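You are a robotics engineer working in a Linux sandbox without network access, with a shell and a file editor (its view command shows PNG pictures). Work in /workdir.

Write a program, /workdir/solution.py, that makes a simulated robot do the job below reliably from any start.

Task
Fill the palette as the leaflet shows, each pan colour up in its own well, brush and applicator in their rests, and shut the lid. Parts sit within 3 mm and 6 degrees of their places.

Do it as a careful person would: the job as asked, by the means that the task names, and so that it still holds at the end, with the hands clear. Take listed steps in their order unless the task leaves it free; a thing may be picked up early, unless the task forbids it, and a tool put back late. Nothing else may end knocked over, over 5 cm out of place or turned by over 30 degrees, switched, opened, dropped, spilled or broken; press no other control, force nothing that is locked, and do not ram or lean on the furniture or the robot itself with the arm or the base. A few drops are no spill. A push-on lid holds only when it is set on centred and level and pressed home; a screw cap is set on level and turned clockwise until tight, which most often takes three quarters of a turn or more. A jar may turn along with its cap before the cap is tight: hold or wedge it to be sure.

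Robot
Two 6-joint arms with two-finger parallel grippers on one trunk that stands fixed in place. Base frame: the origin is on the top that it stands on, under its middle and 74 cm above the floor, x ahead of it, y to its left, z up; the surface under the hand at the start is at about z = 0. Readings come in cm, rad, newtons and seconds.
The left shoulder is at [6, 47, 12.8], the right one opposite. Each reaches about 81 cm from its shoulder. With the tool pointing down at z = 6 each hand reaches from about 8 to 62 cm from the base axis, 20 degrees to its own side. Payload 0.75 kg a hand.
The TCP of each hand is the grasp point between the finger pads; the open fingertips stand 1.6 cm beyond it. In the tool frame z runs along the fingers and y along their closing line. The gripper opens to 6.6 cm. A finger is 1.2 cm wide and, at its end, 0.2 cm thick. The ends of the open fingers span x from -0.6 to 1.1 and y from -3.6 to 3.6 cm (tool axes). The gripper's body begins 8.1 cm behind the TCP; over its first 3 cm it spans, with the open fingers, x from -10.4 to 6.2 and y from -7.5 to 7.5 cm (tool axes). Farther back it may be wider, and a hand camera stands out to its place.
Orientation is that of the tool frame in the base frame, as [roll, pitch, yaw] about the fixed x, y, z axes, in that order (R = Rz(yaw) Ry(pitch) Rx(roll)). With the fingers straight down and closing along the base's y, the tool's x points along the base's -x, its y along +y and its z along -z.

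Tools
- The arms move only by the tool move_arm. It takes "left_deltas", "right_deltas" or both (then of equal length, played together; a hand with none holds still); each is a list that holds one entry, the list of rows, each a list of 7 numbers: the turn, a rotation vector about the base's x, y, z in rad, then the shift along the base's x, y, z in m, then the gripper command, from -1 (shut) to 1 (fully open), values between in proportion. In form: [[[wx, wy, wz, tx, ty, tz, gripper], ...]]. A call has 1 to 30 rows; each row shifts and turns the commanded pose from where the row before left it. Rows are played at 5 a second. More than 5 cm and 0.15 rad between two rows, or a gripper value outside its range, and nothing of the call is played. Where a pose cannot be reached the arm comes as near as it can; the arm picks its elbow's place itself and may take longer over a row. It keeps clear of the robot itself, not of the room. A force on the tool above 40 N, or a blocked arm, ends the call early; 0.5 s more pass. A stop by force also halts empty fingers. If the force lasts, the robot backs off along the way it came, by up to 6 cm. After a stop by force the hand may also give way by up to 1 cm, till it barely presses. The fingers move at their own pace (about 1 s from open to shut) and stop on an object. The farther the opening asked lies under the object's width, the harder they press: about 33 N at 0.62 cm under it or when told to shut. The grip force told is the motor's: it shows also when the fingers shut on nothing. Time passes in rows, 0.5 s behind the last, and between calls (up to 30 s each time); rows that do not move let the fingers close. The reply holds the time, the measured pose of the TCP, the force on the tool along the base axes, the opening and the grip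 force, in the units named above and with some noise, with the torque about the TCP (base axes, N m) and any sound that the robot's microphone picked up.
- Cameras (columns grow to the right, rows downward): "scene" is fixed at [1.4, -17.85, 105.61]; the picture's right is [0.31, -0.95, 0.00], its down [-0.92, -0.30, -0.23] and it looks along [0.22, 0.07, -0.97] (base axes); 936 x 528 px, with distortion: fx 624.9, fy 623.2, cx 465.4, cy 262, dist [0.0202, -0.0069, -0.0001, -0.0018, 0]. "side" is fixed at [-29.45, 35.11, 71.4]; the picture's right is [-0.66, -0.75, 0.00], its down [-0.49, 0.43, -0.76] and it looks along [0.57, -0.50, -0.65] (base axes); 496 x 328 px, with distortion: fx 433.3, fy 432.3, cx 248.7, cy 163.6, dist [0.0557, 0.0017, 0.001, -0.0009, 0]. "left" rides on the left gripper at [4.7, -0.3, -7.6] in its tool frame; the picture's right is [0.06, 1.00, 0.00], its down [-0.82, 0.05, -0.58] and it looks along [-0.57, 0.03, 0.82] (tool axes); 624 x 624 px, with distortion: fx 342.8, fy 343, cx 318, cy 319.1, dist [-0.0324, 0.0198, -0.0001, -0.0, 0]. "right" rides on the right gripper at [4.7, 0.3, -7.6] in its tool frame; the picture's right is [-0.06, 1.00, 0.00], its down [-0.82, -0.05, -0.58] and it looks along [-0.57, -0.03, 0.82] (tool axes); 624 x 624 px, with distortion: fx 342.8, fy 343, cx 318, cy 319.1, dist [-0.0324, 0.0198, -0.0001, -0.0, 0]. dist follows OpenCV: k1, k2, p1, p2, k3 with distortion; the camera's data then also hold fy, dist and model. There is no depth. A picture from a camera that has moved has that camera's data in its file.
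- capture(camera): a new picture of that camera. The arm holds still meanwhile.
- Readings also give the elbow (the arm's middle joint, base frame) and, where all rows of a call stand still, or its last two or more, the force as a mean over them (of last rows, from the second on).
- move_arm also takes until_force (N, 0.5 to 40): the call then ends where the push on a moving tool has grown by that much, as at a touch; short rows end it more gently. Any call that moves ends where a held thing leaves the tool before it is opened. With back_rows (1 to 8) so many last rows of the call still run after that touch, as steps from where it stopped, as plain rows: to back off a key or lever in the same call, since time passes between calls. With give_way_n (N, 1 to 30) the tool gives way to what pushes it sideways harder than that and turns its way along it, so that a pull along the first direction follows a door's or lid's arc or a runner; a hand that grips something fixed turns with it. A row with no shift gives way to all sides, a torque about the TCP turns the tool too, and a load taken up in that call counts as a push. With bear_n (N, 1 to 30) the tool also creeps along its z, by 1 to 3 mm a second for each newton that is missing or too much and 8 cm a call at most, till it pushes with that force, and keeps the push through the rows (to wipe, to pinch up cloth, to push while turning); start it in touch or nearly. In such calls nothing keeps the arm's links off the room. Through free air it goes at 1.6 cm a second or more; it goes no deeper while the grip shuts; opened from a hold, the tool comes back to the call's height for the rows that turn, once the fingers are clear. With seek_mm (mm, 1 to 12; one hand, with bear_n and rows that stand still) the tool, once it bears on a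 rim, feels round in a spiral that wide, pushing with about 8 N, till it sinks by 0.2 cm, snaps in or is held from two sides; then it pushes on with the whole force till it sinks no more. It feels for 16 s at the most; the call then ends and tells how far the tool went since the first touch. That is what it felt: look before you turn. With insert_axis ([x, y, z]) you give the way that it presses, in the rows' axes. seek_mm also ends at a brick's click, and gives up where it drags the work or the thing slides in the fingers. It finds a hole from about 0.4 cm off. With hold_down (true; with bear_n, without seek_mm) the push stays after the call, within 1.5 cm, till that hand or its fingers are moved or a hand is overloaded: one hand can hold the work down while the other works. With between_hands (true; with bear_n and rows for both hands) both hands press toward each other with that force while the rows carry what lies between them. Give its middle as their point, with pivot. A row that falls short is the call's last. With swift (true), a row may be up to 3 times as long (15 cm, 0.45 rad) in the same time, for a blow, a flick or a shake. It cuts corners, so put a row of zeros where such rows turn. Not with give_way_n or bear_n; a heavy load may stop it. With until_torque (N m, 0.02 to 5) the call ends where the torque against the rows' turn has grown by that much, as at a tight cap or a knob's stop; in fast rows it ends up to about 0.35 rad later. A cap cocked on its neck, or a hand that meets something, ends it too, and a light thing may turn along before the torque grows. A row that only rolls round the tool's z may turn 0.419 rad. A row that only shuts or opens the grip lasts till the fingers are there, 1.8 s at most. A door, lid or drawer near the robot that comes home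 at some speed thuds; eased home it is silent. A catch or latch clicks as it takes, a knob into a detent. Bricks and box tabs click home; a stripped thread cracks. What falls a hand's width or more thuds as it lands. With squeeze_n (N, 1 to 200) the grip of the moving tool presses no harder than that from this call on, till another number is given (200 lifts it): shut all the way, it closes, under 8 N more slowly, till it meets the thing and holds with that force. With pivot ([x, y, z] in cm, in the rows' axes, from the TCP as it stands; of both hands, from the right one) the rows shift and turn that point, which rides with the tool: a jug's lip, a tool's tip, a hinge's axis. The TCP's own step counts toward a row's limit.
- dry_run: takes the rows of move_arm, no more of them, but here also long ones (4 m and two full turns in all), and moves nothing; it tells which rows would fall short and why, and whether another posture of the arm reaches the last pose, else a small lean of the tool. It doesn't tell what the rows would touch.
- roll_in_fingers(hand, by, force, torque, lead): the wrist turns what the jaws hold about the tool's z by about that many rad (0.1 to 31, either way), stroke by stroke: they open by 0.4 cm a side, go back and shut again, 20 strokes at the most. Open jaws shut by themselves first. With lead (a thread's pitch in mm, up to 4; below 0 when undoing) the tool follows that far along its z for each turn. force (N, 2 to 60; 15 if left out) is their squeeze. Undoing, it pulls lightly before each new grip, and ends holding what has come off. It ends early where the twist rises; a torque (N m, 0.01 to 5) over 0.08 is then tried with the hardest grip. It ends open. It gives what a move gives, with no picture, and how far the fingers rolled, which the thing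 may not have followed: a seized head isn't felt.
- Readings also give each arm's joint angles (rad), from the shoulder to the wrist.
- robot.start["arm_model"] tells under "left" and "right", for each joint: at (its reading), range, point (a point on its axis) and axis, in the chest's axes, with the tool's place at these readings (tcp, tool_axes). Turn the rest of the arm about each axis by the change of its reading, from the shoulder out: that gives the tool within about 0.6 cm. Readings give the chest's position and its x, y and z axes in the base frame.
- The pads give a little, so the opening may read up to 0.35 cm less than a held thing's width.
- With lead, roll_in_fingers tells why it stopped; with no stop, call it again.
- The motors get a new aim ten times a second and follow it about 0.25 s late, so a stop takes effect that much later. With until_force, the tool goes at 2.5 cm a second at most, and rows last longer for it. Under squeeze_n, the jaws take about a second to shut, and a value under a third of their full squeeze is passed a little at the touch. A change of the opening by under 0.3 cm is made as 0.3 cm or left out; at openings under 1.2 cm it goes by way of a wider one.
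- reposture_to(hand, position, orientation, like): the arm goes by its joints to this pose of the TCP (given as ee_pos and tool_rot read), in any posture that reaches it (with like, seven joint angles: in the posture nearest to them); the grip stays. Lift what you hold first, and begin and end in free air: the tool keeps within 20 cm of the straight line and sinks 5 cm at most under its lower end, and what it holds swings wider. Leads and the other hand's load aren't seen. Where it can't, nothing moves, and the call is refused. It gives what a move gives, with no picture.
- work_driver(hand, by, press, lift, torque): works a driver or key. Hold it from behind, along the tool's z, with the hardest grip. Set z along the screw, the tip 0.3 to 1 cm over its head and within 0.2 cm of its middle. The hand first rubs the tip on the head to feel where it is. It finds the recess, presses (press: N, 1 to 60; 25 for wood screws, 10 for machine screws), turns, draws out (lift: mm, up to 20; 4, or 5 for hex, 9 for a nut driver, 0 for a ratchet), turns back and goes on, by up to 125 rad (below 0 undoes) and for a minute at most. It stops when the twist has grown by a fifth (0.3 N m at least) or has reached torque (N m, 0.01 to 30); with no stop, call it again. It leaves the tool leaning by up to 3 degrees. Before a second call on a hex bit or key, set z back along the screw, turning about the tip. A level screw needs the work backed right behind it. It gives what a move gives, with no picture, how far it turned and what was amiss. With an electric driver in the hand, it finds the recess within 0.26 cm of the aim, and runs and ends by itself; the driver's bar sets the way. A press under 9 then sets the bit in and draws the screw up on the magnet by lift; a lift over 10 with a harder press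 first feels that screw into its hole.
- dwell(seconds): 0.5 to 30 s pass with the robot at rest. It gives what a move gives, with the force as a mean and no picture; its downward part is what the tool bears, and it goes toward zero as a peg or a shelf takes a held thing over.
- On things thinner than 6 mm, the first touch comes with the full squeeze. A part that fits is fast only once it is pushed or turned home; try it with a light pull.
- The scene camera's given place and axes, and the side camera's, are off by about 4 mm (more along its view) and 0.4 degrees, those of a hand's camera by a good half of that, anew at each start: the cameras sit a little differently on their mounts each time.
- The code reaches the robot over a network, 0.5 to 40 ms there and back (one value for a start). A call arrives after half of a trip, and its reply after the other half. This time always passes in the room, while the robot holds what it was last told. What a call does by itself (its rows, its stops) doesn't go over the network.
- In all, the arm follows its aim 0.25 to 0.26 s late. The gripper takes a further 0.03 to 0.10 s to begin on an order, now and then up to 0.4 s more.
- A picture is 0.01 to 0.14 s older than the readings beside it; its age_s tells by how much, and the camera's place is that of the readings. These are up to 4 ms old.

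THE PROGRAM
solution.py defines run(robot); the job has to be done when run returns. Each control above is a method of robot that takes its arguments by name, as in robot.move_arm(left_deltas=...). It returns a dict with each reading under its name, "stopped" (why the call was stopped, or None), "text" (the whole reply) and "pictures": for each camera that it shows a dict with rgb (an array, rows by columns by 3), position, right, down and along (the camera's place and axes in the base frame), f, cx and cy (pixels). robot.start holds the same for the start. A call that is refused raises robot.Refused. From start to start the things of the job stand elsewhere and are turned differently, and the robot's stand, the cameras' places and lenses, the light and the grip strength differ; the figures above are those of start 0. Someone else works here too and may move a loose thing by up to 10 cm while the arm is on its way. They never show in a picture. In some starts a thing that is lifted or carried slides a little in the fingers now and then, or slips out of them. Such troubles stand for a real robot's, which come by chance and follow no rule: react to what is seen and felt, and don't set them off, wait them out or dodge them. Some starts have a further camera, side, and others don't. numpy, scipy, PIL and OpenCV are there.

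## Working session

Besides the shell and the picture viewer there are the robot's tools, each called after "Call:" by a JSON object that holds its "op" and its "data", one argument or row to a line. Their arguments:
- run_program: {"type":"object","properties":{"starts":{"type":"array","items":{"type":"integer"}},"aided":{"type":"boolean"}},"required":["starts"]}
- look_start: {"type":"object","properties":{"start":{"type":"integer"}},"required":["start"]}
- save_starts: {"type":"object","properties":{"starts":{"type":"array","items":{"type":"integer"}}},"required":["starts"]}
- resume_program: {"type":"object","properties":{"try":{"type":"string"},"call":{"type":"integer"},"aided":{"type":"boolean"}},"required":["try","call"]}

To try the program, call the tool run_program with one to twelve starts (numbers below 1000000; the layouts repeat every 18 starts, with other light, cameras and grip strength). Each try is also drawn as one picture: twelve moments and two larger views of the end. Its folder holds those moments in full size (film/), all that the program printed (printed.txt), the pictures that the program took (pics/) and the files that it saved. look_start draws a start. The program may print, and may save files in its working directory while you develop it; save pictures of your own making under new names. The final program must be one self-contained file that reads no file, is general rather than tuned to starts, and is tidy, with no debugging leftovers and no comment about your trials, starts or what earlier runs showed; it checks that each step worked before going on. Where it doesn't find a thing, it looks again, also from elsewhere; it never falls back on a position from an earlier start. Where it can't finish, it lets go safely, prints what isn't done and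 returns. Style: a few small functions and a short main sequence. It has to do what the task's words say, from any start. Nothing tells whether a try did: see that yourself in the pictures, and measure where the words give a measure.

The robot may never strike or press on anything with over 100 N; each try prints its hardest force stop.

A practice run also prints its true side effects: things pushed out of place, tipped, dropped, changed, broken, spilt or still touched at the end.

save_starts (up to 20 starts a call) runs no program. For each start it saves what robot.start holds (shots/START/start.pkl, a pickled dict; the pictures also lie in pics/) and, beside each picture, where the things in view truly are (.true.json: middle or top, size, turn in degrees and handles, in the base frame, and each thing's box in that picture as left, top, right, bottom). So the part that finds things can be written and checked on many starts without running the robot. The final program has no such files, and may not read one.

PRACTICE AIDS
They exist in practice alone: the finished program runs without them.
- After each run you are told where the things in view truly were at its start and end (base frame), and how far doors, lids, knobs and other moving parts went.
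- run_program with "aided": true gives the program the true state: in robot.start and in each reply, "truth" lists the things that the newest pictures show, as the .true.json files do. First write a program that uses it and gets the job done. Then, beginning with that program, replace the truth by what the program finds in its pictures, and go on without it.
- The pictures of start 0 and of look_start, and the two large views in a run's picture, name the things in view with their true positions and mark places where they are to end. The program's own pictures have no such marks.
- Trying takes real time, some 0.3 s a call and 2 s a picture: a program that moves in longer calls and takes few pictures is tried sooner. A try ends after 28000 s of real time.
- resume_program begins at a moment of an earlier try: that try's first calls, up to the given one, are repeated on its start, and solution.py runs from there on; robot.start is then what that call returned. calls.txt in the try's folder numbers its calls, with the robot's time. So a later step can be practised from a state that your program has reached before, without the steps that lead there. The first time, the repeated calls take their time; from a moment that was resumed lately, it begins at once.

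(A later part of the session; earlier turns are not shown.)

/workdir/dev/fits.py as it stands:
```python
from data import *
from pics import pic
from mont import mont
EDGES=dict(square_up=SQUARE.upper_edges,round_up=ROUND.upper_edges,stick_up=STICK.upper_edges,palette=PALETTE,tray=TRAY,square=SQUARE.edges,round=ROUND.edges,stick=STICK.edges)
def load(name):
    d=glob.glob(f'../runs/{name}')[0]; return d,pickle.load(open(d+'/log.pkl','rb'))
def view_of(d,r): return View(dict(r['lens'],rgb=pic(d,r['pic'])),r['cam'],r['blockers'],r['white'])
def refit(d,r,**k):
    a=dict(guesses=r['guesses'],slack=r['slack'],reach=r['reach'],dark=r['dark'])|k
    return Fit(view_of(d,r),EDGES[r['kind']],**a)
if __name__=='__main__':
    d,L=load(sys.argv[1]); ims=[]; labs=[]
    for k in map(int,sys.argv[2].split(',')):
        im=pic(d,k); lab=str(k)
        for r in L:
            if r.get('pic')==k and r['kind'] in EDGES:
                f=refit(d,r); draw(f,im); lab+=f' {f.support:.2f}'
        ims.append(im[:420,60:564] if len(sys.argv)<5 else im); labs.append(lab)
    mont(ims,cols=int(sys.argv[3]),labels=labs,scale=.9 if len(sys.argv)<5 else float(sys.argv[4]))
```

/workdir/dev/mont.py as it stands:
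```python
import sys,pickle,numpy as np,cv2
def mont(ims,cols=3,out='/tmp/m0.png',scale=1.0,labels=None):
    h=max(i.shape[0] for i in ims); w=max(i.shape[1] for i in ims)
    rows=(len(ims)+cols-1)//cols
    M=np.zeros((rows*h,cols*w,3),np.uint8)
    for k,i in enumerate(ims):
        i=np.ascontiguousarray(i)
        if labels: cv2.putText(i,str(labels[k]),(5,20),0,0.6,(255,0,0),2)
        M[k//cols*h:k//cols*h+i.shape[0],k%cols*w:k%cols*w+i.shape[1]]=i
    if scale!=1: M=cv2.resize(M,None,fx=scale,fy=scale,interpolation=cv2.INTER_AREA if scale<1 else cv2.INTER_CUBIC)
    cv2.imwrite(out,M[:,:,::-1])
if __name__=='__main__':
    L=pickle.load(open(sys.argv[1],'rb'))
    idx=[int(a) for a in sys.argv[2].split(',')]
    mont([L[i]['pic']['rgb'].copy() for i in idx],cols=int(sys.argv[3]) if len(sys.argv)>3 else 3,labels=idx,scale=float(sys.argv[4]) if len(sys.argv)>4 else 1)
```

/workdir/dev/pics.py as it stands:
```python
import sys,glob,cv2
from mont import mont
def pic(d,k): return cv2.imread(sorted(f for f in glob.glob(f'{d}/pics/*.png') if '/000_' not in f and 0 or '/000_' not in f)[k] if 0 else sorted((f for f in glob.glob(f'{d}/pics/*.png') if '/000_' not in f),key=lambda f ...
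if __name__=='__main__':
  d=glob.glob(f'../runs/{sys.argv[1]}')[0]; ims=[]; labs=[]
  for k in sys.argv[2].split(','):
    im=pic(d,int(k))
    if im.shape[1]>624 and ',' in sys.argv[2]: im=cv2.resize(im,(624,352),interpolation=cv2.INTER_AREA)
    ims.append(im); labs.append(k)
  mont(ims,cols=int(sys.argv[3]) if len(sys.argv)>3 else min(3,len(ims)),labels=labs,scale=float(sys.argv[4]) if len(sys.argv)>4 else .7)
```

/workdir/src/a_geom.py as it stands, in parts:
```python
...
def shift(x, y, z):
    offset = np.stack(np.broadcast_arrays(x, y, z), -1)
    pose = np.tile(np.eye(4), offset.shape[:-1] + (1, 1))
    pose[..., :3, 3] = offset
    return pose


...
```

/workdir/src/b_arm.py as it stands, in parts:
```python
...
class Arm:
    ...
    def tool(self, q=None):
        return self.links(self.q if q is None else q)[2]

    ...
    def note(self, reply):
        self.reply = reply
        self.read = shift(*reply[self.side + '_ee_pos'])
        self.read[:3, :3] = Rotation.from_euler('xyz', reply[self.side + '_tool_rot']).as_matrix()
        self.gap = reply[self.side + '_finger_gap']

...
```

```bash
cd /workdir; cat > dev/sum.py <<'E'
import sys,re
for r in sys.argv[1:]:
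    print('==',r); line=''
    for l in open(f'/workdir/runs/{r}/note.txt'):
        l=l.rstrip(); w=l.split()
        if 'MOVE' in l: print(line); line=f"{w[0]} {w[3]} {w[4][0]}{w[6]} c{w[8]}"+(' relay' if w[9]!='home' else '')
        elif 'stirred' in l: line+=' z'+l.split(']')[0].split()[-1].lstrip('[')
        elif 'SEAT' in l: line+=f" |{w[0]} {w[5]} {w[6][0]} "+re.sub(r'\s+',' ',l.split(w[6])[1]).replace(' mine','').replace('[ ','[')
        elif 'SETBACK' in l and w[2] in('pick','put','search','survey','push_lid','calibrate','check_filling'): line+=' !'+l.split('SETBACK')[1][:42]
        elif any(k in l for k in('lid pushed','filling ok',' end ','!!','Error')): line+=f' <{" ".join(w[2:])[:70]}>'
    print(line)
E
python dev/sum.py 022_start5 022_start4 022_start3
```

```text
== 022_start5

p12 cream r-20 c3.5 ! the cream was no longer where it had been
p16 cream r-10 c2.2 z0. |p21 0.97/28 T  [0. 0. 0.01] true [0. -0.03 -0. ] tilt 0 yaw 0
p21 gold r-20 c3.4 z-0.1 |p26 1.00/36 T  [-0.02 -0.03 -0.02] true [0.01 -0.07 -0. ] tilt 0 yaw 0
p26 brown r-10 c7.3
p29 brown r0 c2.4 z-0.12 |p32 1.00/29 T  [0.04 0.03 -0.01] true [0.1 0.01 -0. ] tilt 0 yaw 0
p32 green l0 c6.0 relay
p35 green r-10 c2.1 z-0.07 |p40 1.00/29 T  [-0.01 0.02 0.01] true [0.01 -0.06 -0. ] tilt 0 yaw 0
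p40 blue l0 c5.8 relay
p43 blue r-10 c2.1 z-0.06 |p48 1.00/29 T  [0.04 0.06 -0. ] true [-0.02 0.1 -0. ] tilt 0 yaw 0
p48 black r-20 c3.6 z-0.02 |p53 0.67/24 T  [0.04 -0.1 0.03] true [0. -0.08 -0. ] tilt 0 yaw 0
p53 red l0 c5.2 relay
p56 red r0 c1.5 z-0.06 |p61 1.00/38 T  [0.01 0.04 -0.01] true [0.1 -0.05 -0. ] tilt 0 yaw 0
p61 teal l-30 c5.1 z0.19 z0.5 z0.84 |p68 0.92/33 T  [0.09 -0.01 0.03] true [0.2 -0.07 0.3 ] tilt 12 yaw -1
p68 grey r0 c2.0 z-0.09 |p73 0.97/36 T  [0.07 0.05 -0.06] true [0.02 -0.15 -0. ] tilt 0 yaw 0
p73 pink r-10 c2.3 z0.03 |p78 1.00/44 T  [-0.08 -0.04 0.1 ] true [-0.05 -0.17 -0. ] tilt 0 yaw -15
p78 orange l-20 c2.8 z0.13 |p83 1.00/56 T  [-0.02 -0.08 -0.06] true [-0.04 -0.22 -0. ] tilt 0 yaw 4
p83 purple r40 c10.9 z0.11 |p88 0.76/31 T  [-0.09 0. 0.02] true [0.12 -0.07 -0. ] tilt 0 yaw 0
p88 brush r0 c2.4 z0.08 |p93 0.83/84 T  [-0.01 -0.02 -0.06] true [0.08 -0.12 -0.05] tilt 9 yaw 0
p93 applicator r-20 c4.5 z0.05 |p98 0.83/90 T  [0.08 0.04 0.03] true [0.14 -0.14 0.05] tilt 16 yaw 0 <filling ok> <lid pushed 0 3.353666596743505> <end real 965s>
== 022_start4

p11 cream r-10 c3.1 z0.26 z0.2 z0.26 |p18 1.00/29 T  [0.02 0.09 -0. ] true [0.05 0.15 -0. ] tilt 0 yaw 0
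p18 gold r-20 c3.1 z0.09 |p23 1.00/36 T  [-0.03 0.06 -0.03] true [-0.02 0.02 -0. ] tilt 0 yaw 0
p23 brown r-20 c4.6 z-0.16 |p28 0.97/28 T  [-0.03 0.07 0. ] true [-0.07 -0.05 -0. ] tilt 0 yaw 0
p28 green l0 c5.8 relay
p31 green r-10 c2.0 z0.12 |p36 0.86/25 T  [-0.03 0.04 0. ] true [-0.04 0.02 -0. ] tilt 0 yaw 0
p36 blue r-20 c6.2
p41 blue r-10 c1.8 z0.43 z0.3 z0.29 |p46 0.93/27 F  [-0.69 0.12 0.01] true [-0.54 0.22 0.6 ] tilt 0 yaw -1 ! the blue does not sit in its place
p47 blue r-10 c5.8 z0.29 z0.4 z0.34 |p54 0.97/28 T  [0.07 0.07 0.01] true [0.01 -0.12 -0. ] tilt 0 yaw 0
p54 black r-10 c1.8
p59 black r-20 c1.4 z0.06 |p62 0.89/32 F  [-0.21 0.28 -0.01] true [-0.08 0.15 0.3 ] tilt 13 yaw 0 ! the black does not sit in its place
p63 black r-10 c1.8
p68 black r-20 c1.4 z0.13 |p71 0.94/34 F  [0.07 0.45 -0.02] true [-0. 0.57 0.3 ] tilt 14 yaw 0 ! the black does not sit in its place
p72 black r-10 c1.8
p75 black r0 c1.2 z-0.03 |p78 0.62/26 T  [-0.19 0.03 0.01] true [-0.04 -0.15 -0. ] tilt 0 yaw 1
p78 purple r0 c2.1 z0.33 z0.38 z0.38 |p85 1.00/38 T  [0.02 -0.06 -0.04] true [-0. -0.16 -0. ] tilt 0 yaw 0
p85 red l-30 c6.1 z0.24 z0.19 z0.2 |p92 1.00/29 T  [-0.03 0.02 -0.02] true [0. 0.03 -0. ] tilt 0 yaw -1
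p92 teal r-30 c5.2 z0.19 z0.32 z0.33 |p99 1.00/36 T  [-0.04 0.08 0.02] true [-0.06 -0.1 -0. ] tilt 0 yaw 0
p99 grey r0 c2.0 z0.24 z0.23 z0.27 |p106 0.97/28 T  [0.1 0.02 -0. ] true [0.09 -0.09 -0. ] tilt 0 yaw 0
p106 pink r-10 c2.3 z0.2 z0.3 z0.41 |p113 1.00/40 T  [0.07 0.02 0. ] true [0.08 -0.1 -0. ] tilt 0 yaw 43
p113 orange l0 c5.0 relay
p116 orange r-10 c1.7 z0.26 z0.23 z-0.03 |p123 0.58/28 F  [0.31 0.22 0.01] true [0.41 0.16 0.5 ] tilt 15 yaw 4 ! the orange does not sit in its place
p124 orange r-10 c2.3 z0.4 z0.14 z0.34 |p131 0.46/18 F  [0.08 -0.77 0.02] true [0.34 0.26 1.5 ] tilt 10 yaw 8 ! the orange does not sit in its place
p132 orange r-10 c2.2 z-0.07 |p137 1.00/46 T  [0.01 0.01 -0.05] true [-0.02 -0.01 -0. ] tilt 0 yaw -2
p137 brush r0 c2.5 z-0.03 |p142 0.87/88 T  [-0.06 0.03 -0.02] true [-0.1 -0.02 0.05] tilt 19 yaw 0
p142 applicator r-20 c3.1 z-0.06 |p147 0.81/88 T  [0.14 -0.02 0.04] true [0.12 -0.05 -0.05] tilt 9 yaw 0 <filling ok> <!! move_arm None thud> <lid pushed 0 3.2983531147719924> <end real 1680s>
== 022_start3

p10 cream r-10 c2.1 z0.22 z0.49 z0.45 |p17 0.93/27 T  [0.07 0.08 0.01] true [-0.04 0.2 0.3 ] tilt 12 yaw 2
p17 brown r-10 c2.0 z0.09 |p22 1.00/29 T  [-0.03 -0.01 0.03] true [-0.05 0.03 -0. ] tilt 0 yaw 0
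p22 green l0 c3.3 z0.17 z0.11 |p28 0.97/28 T  [-0.05 -0. 0.02] true [-0.06 -0.11 -0. ] tilt 0 yaw 1
p28 black r0 c1.5 z0.09 |p33 0.66/25 T  [-0.24 0.05 -0. ] true [-0.07 -0.07 -0. ] tilt 0 yaw 0
p33 purple r0 c1.7 z-0.06 |p38 0.72/30 T  [0.01 -0.03 0.01] true [0.05 -0.03 -0. ] tilt 0 yaw 0
p38 red l10 c3.2 z0.3 z0.37 z0.42 |p45 1.00/38 T  [-0.01 0.05 0.04] true [0.09 -0.02 -0. ] tilt 0 yaw 0
p45 teal l-20 c8.1 relay
p48 teal l10 c2.5 z0.24 z0.21 z0.58 |p55 0.62/25 F  [-0.34 -0.82 0.07] true [-0.43 -0.51 0.6 ] tilt 0 yaw 0 ! the teal does not sit in its place
p56 teal r0 c2.2 z-0.04 |p61 0.93/33 T  [0.06 -0.01 -0.02] true [-0.02 -0.09 -0. ] tilt 0 yaw 0
p61 grey r0 c1.8 z-0.01 |p66 0.90/33 T  [0.06 -0.02 0.02] true [0.01 -0.03 -0. ] tilt 0 yaw 0
p66 pink r-10 c2.2 z0.01 |p71 0.71/30 T  [0.06 -0.02 0.03] true [-0.04 0.02 -0. ] tilt 0 yaw 18
p71 orange l-20 c4.9 z0.31 z0.18 z0.18 |p78 1.00/56 T  [0.02 -0.05 -0.09] true [-0.01 -0.08 -0. ] tilt 0 yaw -32
p78 brush r0 c2.3 ! the palette was not where it was expected
p83 brush r0 c1.2 z-0.17 |p86 0.81/88 T  [-0.07 0.05 -0.09] true [-0.05 -0.03 0.05] tilt 13 yaw 0
p86 applicator l-20 c14.1 relay
p89 applicator r20 c7.6 z-0.09 |p94 0.86/84 T  [0.15 0.07 -0.05] true [0.18 0.03 -0.05] tilt 45 yaw 0 <lid pushed 97 13.065669459016165>
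p94 gold l-40 cinf
p95 gold l-20 c25.8 relay
p98 gold r-20 c5.6 z0.05 |p103 1.00/36 T  [0.04 0.05 -0.02] true [0.03 0.03 -0. ] tilt 0 yaw 0
p103 blue l-40 cinf
p104 blue l-40 cinf
p105 blue l-40 c32.3 relay
p108 blue l20 c13.9 relay ! no free way was found for the left arm
p111 blue l20 c13.1 relay
p112 blue r-20 c5.3 z0.06 |p117 1.00/36 T  [-0.04 0.05 0.03] true [-0.02 -0.03 -0. ] tilt 0 yaw -1 <filling ok> <lid pushed 0 3.375000268339048> <end real 1331s>
```

```bash
cd /workdir; show(){ awk -v a=$2 -v b=$3 '{p=substr($1,2)+0} p>=a && p<=b' runs/$1/note.txt | grep -v "sight sup\|MOVE" | sed 's/  */ /g; s/\[ /[/g; s/palette sup/pal/' | cut -c1-150; }; show 022_start5 63 68; echo; show 022_start4 13 18; echo; show 022_start4 80 85;echo; show 022_start4 118 131; echo; show 022_start3 12 17
```

```text
p63 456s reach err [0.04 0.04 -0.1 ] F [0.7, -0.5, 1.3]
p64 463s load sup 0.97/35 [0.25 0.01 1.55] pitch -26.7 gap 2.94
p64 463s pal 0.98/491 [0.01 -0.18 -0.09 -0.01 0.31 -0.15] mine [-0.07 -3.02 7.28] true [-0.07 -3.09 7.4 ] tilt 1 yaw 0
p65 465s load sup 0.94/34 [0.26 0.01 1.57] pitch -24.8 gap 2.94
p65 465s pal 0.91/307 [0.05 0.01 -0.02 -0.01 0.14 -0.04] mine [0.08 -0.16 1.69] true [0.13 -0.19 1.8 ] tilt 4 yaw 0
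p65 473s stirred [-0.01 -0.06 0.19] F [3.1, -8.2, 2.3]
p66 474s load sup 1.00/36 [0.28 0.01 1.51] pitch -24.5 gap 2.92
p66 474s pal 0.89/284 [0.04 -0.08 0.01 0.05 0.05 0.07] mine [0.07 -0.07 1.37] true [0.11 -0.09 1.4 ] tilt 3 yaw 0
p66 482s stirred [0.18 0.05 0.5 ] F [-0.9, 1.9, 0.3]
p67 482s load sup 1.00/36 [0.3 0.01 1.49] pitch -24.3 gap 2.92
p67 482s pal 0.88/292 [-0.05 0.03 0.17 0.01 0.08 -0.05] mine [0.15 -0.32 1.21] true [0.17 -0.38 1.4 ] tilt 2 yaw 0
p67 490s stirred [-0.32 -0.11 0.84] F [-2.8, 5.5, -0.6]
p68 493s pal 0.93/343 [0.04 -0.07 -0.18 -0.08 0.01 0.09]
p68 493s SEAT teal sup 0.92/33 True mine [0.09 -0.01 0.03] true [0.2 -0.07 0.3 ] tilt 12 yaw -1

p13 87s reach err [0.07 -0.01 -0.23] F [0.9, -1.1, 2.7]
p14 98s load sup 0.98/43 [0.39 -0.01 1.4 ] pitch -8.6 gap 2.92
p14 98s pal 0.99/315 [-0.03 0.21 0.03 -0.67 -0.33 -0.05] mine [0.34 -1.23 7.25] true [0.31 -1.23 7.3 ] tilt 0 yaw 0
p15 100s load sup 0.98/43 [0.38 -0.01 1.39] pitch -8.2 gap 2.92
p15 100s pal 0.89/174 [0.02 -0.06 -0.01 0.09 -0.1 -0.05] mine [0.12 0.03 1.43] true [0.08 -0.15 1.4 ] tilt 2 yaw 0
p15 108s stirred [-0.06 0.05 0.26] F [-3.3, -3.7, 6.3]
p16 110s load sup 0.98/43 [0.39 -0.02 1.37] pitch -6.9 gap 2.92
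p16 110s pal 0.87/164 [0.14 -0.12 0.07 0.05 -0.03 0.15] mine [-0.02 0.06 1.24] true [0.05 0.15 1.3 ] tilt 1 yaw -1
p16 118s stirred [-0.11 0.01 0.2 ] F [-2.9, -3.4, 5.2]
p17 119s load sup 0.98/43 [0.39 -0.01 1.36] pitch -6.4 gap 2.91
p17 119s pal 0.84/153 [0.2 -0.15 -0.02 0.11 -0.1 0.2 ] mine [-0.1 0.12 1.38] true [-0.04 0.04 1.4 ] tilt 2 yaw 0
p17 126s stirred [0.21 0.33 0.26] F [-0.5, 0.8, 2.2]
p18 130s pal 0.81/180 [-0.33 0.17 0.03 0.12 -0.02 -0.17]
p18 130s SEAT cream sup 1.00/29 True mine [0.02 0.09 -0. ] true [0.05 0.15 -0. ] tilt 0 yaw 0

p80 625s reach err [0.15 -0.14 -0.2 ] F [1.6, -0.2, 1.6]
p81 632s load sup 1.00/53 [0.44 -0.01 1.22] pitch 4.0 gap 2.92
p81 632s pal 0.96/209 [0.06 -0.17 0.07 -0.04 -0.48 0.1 ] mine [0.32 0.27 7.78] true [0.27 0.05 7.9 ] tilt 0 yaw 0
p82 635s load sup 0.98/52 [0.45 -0.01 1.19] pitch 4.0 gap 2.92
p82 635s pal 0.83/128 [0.01 0.03 -0.03 0.04 -0.01 -0.36] mine [0.01 -0.1 1.51] true [0.01 -0.28 1.6 ] tilt 3 yaw 1
p82 643s stirred [0.07 0.12 0.33] F [-1.5, -1.7, 8.7]
p83 644s load sup 0.93/50 [0.45 -0.01 1.14] pitch 7.6 gap 2.92
p83 644s pal 0.88/130 [0.03 -0.04 0.05 0.03 0.02 -0.01] mine [0.07 -0. 1.36] true [0.09 -0.05 1.5 ] tilt 1 yaw -1
p83 652s stirred [0.05 0.09 0.38] F [-1.9, -2.4, 10.1]
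p84 653s load sup 0.98/52 [0.49 -0.01 1.07] pitch 6.8 gap 2.92
p84 653s pal 0.83/120 [-0.03 0.02 0.02 0.04 0.04 -0.07] mine [0.17 -0.04 1.45] true [0.2 -0.26 1.6 ] tilt 1 yaw 1
p84 661s stirred [0.26 0.16 0.38] F [-0.5, -0.1, 9.2]
p85 664s pal 0.80/116 [-0.04 0.01 0.02 0.04 0.03 0.07]
p85 664s SEAT purple sup 1.00/38 True mine [0.02 -0.06 -0.04] true [-0. -0.16 -0. ] tilt 0 yaw 0

p118 939s reach err [-0.07 -0.1 -0.35] F [0.6, 1.4, 2.1]
p119 949s load sup 0.97/62 [0.25 -0.02 1.29] pitch -9.9 gap 3.66
p119 949s pal 0.95/216 [0.01 0.07 -0.1 0.9 -0.48 -0.28] mine [0.26 -0.86 7.35] true [0.23 -0.98 7.4 ] tilt 0 yaw 0
p120 951s load sup 1.00/64 [0.27 -0.01 1.28] pitch -10.1 gap 3.66
p120 951s pal 0.85/99 [0.02 0.01 0.02 -0.17 0.07 0.14] mine [0.09 0.08 1.21] true [0.09 0.01 1.3 ] tilt 1 yaw 0
p120 959s stirred [0.05 0.12 0.26] F [-8.0, -4.3, 19.0]
p121 960s load sup 0.98/63 [0.22 -0.02 1.28] pitch -11.8 gap 3.66
p121 960s pal 0.89/102 [-0.01 0.03 0.04 -0.16 0.05 0. ] mine [0.11 -0.03 1.34] true [0.11 -0.09 1.4 ] tilt 1 yaw 2
p121 968s stirred [0.02 0.12 0.23] F [-8.3, -3.9, 19.2]
p122 970s load sup 1.00/64 [0.25 -0. 1.15] pitch -15.1 gap 3.66
p122 970s pal 0.90/107 [0.02 -0.01 0.01 -0.1 0.02 0.01] mine [0.17 0.13 1.55] true [0.19 0.02 1.6 ] tilt 5 yaw 3
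p122 977s stirred [0.12 -0.11 -0.03] F [-5.3, -5.2, 14.2]
p123 980s pal 0.84/103 [-0.28 -0.24 -0.05 -0.07 -0.01 -1.01]
p123 980s SEAT orange sup 0.58/28 False mine [0.31 0.22 0.01] true [0.41 0.16 0.5 ] tilt 15 yaw 4
p123 982s put SETBACK the orange does not sit in its place
p124 990s survey palette [34.86 -15.53] -99 lid 119
p126 1007s reach err [-0.01 -0.1 -0.28] F [1.1, 1.1, 2.3]
p127 1012s load sup 0.47/33 [0.56 0.05 1.2 ] pitch -11.2 gap 3.77
p127 1012s pal 0.93/222 [-0.07 0.04 -0.01 0.58 0.23 -0.33] mine [0.42 -0.52 8.07] true [0.36 -0.76 8.1 ] tilt 17 yaw 4
p128 1014s load sup 0.86/55 [0.56 0.06 1.19] pitch -11.0 gap 3.77
p128 1014s pal 0.72/80 [0.05 -0.03 0.06 -0.11 -0.02 0.16] mine [0.26 0.07 1.22] true [0.25 -0.07 1.3 ] tilt 18 yaw 3
p128 1022s stirred [0.18 0.26 0.4 ] F [-8.3, -6.4, 23.0]
p129 1024s load sup 0.67/48 [0.55 0.04 0.95] pitch -10.8 gap 3.77
p129 1024s pal 0.77/88 [0.01 0.04 0.06 -0.15 -0.06 0.02] mine [-0.05 -0.02 1.54] true [-0.05 -0.12 1.7 ] tilt 13 yaw 6
p129 1033s stirred [0.21 0.49 0.14] F [-3.2, -1.9, 8.9]
p130 1034s load sup 1.00/64 [0.55 -0.02 0.61] pitch -11.9 gap 3.66
p130 1034s pal 0.77/73 [0.07 -0.01 -0.04 -0.04 -0.03 0.11] mine [-0.07 -0.06 1.85] true [0.05 -0.1 1.9 ] tilt 1 yaw 9
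p130 1042s stirred [0.03 0.02 0.34] F [-9.4, -4.6, 25.5]
p131 1050s fit_palette SETBACK the palette was not where it was expected
p131 1050s SEAT orange sup 0.46/18 False mine [0.08 -0.77 0.02] true [0.34 0.26 1.5 ] tilt 10 yaw 8
p131 1052s put SETBACK the orange does not sit in its place

p12 80s reach err [-0.05 0.09 -0.16] F [0.9, 0.8, 2.5]
p13 90s load sup 0.98/43 [0.32 -0. 1.39] pitch -7.3 gap 2.93
p13 90s pal 0.97/345 [-0.03 0.39 0.11 -0.21 -0.05 0.16] mine [0.26 -1.64 7.2 ] true [0.28 -1.51 7.4 ] tilt 0 yaw 0
p14 93s load sup 0.98/43 [0.33 -0.01 1.37] pitch -7.4 gap 2.93
p14 93s pal 0.82/166 [-0.02 0.02 -0.06 0. -0.07 0.16] mine [0.13 -0.09 1.35] true [0.23 -0.05 1.4 ] tilt 3 yaw 0
p14 100s stirred [-0.1 0.02 0.22] F [-2.7, -7.2, 14.0]
p15 102s load sup 1.00/44 [0.25 -0.01 1.14] pitch -5.7 gap 2.93
p15 102s pal 0.78/148 [0.02 0.1 -0.01 0.04 -0.09 0.84] mine [0.16 0.03 1.82] true [0.04 -0. 1.8 ] tilt 1 yaw 0
p15 110s stirred [-0.04 0.57 0.49] F [-1.9, -2.0, 10.3]
p16 111s load sup 1.00/44 [0.22 -0.01 1.09] pitch -4.4 gap 2.93
p16 111s pal 0.86/165 [0.01 -0.02 0.06 -0.03 0.06 -1.02] mine [0.03 -0.07 1.59] true [0.06 -0.23 1.7 ] tilt 1 yaw 1
p16 119s stirred [-0.3 0.48 0.45] F [-1.7, -1.8, 13.0]
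p17 122s pal 0.86/175 [0.08 0.09 -0.03 -0.04 -0.01 -0.15]
p17 122s SEAT cream sup 0.93/27 True mine [0.07 0.08 0.01] true [-0.04 0.2 0.3 ] tilt 12 yaw 2
```

```bash
cd /workdir; cat > dev/m7.py <<'E'
from data import *
np.set_printoptions(precision=2,suppress=True,linewidth=220)
class A(Arm):
    def __init__(s,side): s.side=side; s.base=shift(6,47 if side=='left' else -47,12.8)
R=[]
for run in sys.argv[1:]:
    for l in pickle.load(open(f'../runs/{run}/log.pkl','rb')):
        if l['kind']=='move' and l['offset'].any() and l['pace']>.13:
            p=np.vstack([l['q0'],l['path']]); 
            if np.abs(p[-1]-p[-2]).max()<1e-4 or np.abs(l['force']).max()>6: continue
            a=A(l['side']); R.append((run+l['side'],a,p[-1],l['q']-p[-1],l['pace'],p[-1]-p[-2],(a.tool(p[-1])-a.tool(p[-2]))[2,3],l['command']-(l['q']-l['offset'])))
for gain in (0,.15,.3,.5):
    out={}; bias={}
    for g,a,q,e,pace,d,dz,_ in R:
        b=bias.get(g,np.zeros(6)); err=(a.tool(q+e-b)-a.tool(q))[:3,3]
        out.setdefault('pick' if pace==.15 else 'down' if dz<-.5 and pace==.4 else 'other',[]).append(err); bias[g]=b+gain*(e-b)
    print(gain,{k:(len(v),np.mean(v,0)[2].round(2),np.sqrt(np.mean(np.square(v),0))) for k,v in out.items()})
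g=np.array([r[0] for r in R]); q,d,lag=(np.array([r[i] for r in R]) for i in (2,5,7)); lag=lag*1e3; pace=np.array([r[4] for r in R])
up,fore,hand=np.sin(q[:,1]),np.sin(q[:,1]+q[:,2]),np.sin(q[:,1]+q[:,2]+q[:,4]); one=0*up+1; D=np.sign(d)
for j in (0,1,2,4):
    ok=np.abs(d[:,j])>.008
    F={1:dict(one=one,up=up,fore=fore,D=D[:,1],Dup=D[:,1]*up),2:dict(one=one,fore=fore,hand=hand,D=D[:,2]),4:dict(one=one,hand=hand,D=D[:,4])}.get(j,dict(one=one,D=D[:,j]))
    M=np.array(list(F.values())).T[ok]; x=np.linalg.lstsq(M,lag[ok,j],rcond=None)[0]; res=lag[ok,j]-M@x
    print(j,ok.sum(),dict(zip(F,x.round(1).tolist())),'res %.1f'%res.std(),np.array([[res[(g[ok]==k)&(D[ok,j]==s)].mean() for s in(-1,1)] for k in np.unique(g)]).ravel().round(0),'pace',np.array([(res*D[ok,j])[pace[ok]==p].mean() for p in (.15,.2,.4,1) if (pace[ok]==p).any()]))
E
dev/pd m7.py 022_start3 022_start4 022_start5 021_start2 2>&1 | sed 's/array//g; s/np.float64//g' | grep -v "Warn\|ret =\|print("; grep -h -A1 "load sup" runs/022_start[345]/note.txt | grep "true \[.* [78]\.[0-9] *\]" | sed 's/.*tilt //' | cut -d' ' -f1 | sort -n | uniq -c | tr '\n' ';'; grep -B6 -A2 thud runs/022_start4/note.txt | cut -c1-120; grep -n "" runs/022_start4/calls.txt | tail -9 | cut -c1-150
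```

```text
0 {'down': (170, (-0.02), ([0.1 , 0.12, 0.12])), 'other': (317, (0.03), ([0.09, 0.11, 0.15])), 'pick': (108, (0.03), ([0.1 , 0.12, 0.2 ]))}
0.15 {'down': (170, (-0.04), ([0.1 , 0.09, 0.11])), 'other': (317, (0.04), ([0.09, 0.1 , 0.14])), 'pick': (108, (0.01), ([0.08, 0.07, 0.16]))}
0.3 {'down': (170, (-0.05), ([0.1 , 0.1 , 0.12])), 'other': (317, (0.04), ([0.09, 0.1 , 0.14])), 'pick': (108, (0.01), ([0.08, 0.07, 0.16]))}
0.5 {'down': (170, (-0.06), ([0.12, 0.12, 0.13])), 'other': (317, (0.04), ([0.09, 0.1 , 0.15])), 'pick': (108, (0.01), ([0.08, 0.07, 0.16]))}
0 138 {'one': 1.5, 'D': 5.8} res 3.7 [-1. -2.  0. -3.  1.  1. -6. -4. nan -1.  0. -1.  2.  4.  1.  3.] pace [ 6.77 -1.   -0.06 -0.55]
1 496 {'one': -7.9, 'up': -17.5, 'fore': 0.1, 'D': 7.8, 'Dup': 7.9} res 4.6 [-4. -2. -2. -2.  1.  1. -0. -0. -3. -0. -1. -2. -1.  3.  4.  4.] pace [-0.64 -0.54 -0.17  2.19]
2 498 {'one': -9.9, 'fore': -1.0, 'hand': -15.2, 'D': 10.5} res 8.0 [ 5.  4. 10.  6. -1. -4.  4. -1.  2. -3. -2. -4. -7. -3.  0. -2.] pace [ 1.45 -0.3  -0.12 -2.06]
4 548 {'one': 1.4, 'hand': 6.2, 'D': 3.3} res 6.6 [-3. -5. -0. -3.  1. -1. -0. -3.  2. -2.  5.  5.  1.  3. -4. -5.] pace [0.75 0.06 0.02 0.09]
     14 0;     20 1;      1 2;      1 6;      1 10;      1 14;      1 15;      1 17;p146  1159s       stirred [ 0.07 -0.12 -0.06] F [-1.2, 0.1, 9.3]
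p147  1162s    palette sup 0.86/82 [ 0.01  0.03 -0.12  0.19 -0.2   0.22]
p147  1162s    SEAT applicator sup 0.81/88 True mine [ 0.14 -0.02  0.04] true [ 0.12 -0.05 -0.05] tilt 9 yaw 0
p148  1166s    palette sup 1.00/350 [ 0.01 -0.09 -0.    0.77 -0.22  0.02]
p149  1170s    palette sup 1.00/368 [-0.11  0.02  0.05 -0.11 -0.27 -0.36]
p149  1170s filling ok
p149  1188s    !! move_arm None thud
p149  1188s       reach err [ 0.04 -0.11  0.09] F [-0.4, -1.0, 7.4]
p149  1190s lid pushed 0 3.2983531147719924
570:570 1170.4 s move_arm
571:571 1170.4 s capture
572:572 1177.6 s move_arm
573:573 1179.5 s move_arm
574:574 1185.0 s move_arm
575:575 1187.8 s move_arm
576:576 1189.9 s move_arm
577:577 1196.5 s move_arm
578:578 1196.5 s capture
```

```bash
cd /workdir; grep "^p8[0-3] " runs/022_start3/note.txt | cut -c1-150; dev/pd fits.py 022_start3 81,82 2 0.8
```

```text
p80   613s    sight sup 0.63/73 [-0.23  0.09 -0.06]
p80   616s       reach err [-0.17 -0.02 -0.12] F [0.9, -1.2, 2.0]
p81   623s    load sup 0.51/49 [0.32 0.   1.06] pitch 0.4 gap 0.77
p81   623s    palette sup 0.86/168 [-4.7   0.64 -0.07  0.46  0.63  0.26] mine [ 4.55 -0.79  7.79] true [ 0.02 -0.97  7.75] tilt 16 yaw 0
p82   626s    load sup 0.65/59 [0.31 0.01 1.08] pitch 0.1 gap 0.77
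p82   626s    fit_palette SETBACK the palette was not where it was expected
p82   626s    put SETBACK the palette was not where it was expected
p83   631s survey palette [25.4 -6.4] 15 lid 119
p83   631s MOVE brush right tilt 0 cost 1.2 home 0.0s
```

View /tmp/m0.png

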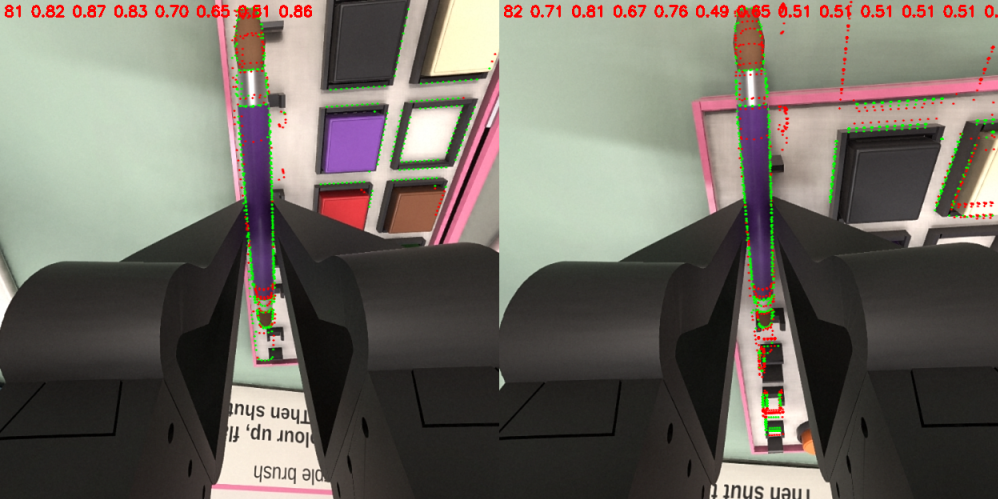

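```bash
cd /workdir; ls; wc -l src/*.py; ls runs | tail -5
```

```text
dev
pics
runs
shots
solution.py
src
start0
   74 src/a_geom.py
  149 src/b_arm.py
   92 src/b_shapes.py
   55 src/c_view.py
   79 src/d_fit.py
  166 src/e_find.py
   60 src/f_leaf.py
   66 src/g_bench.py
  133 src/h_plan.py
  217 src/i_move.py
  172 src/j_work.py
  109 src/k_main.py
  141 src/z_debug.py
 1513 total
021_start2
021_start3
022_start3
022_start4
022_start5
```

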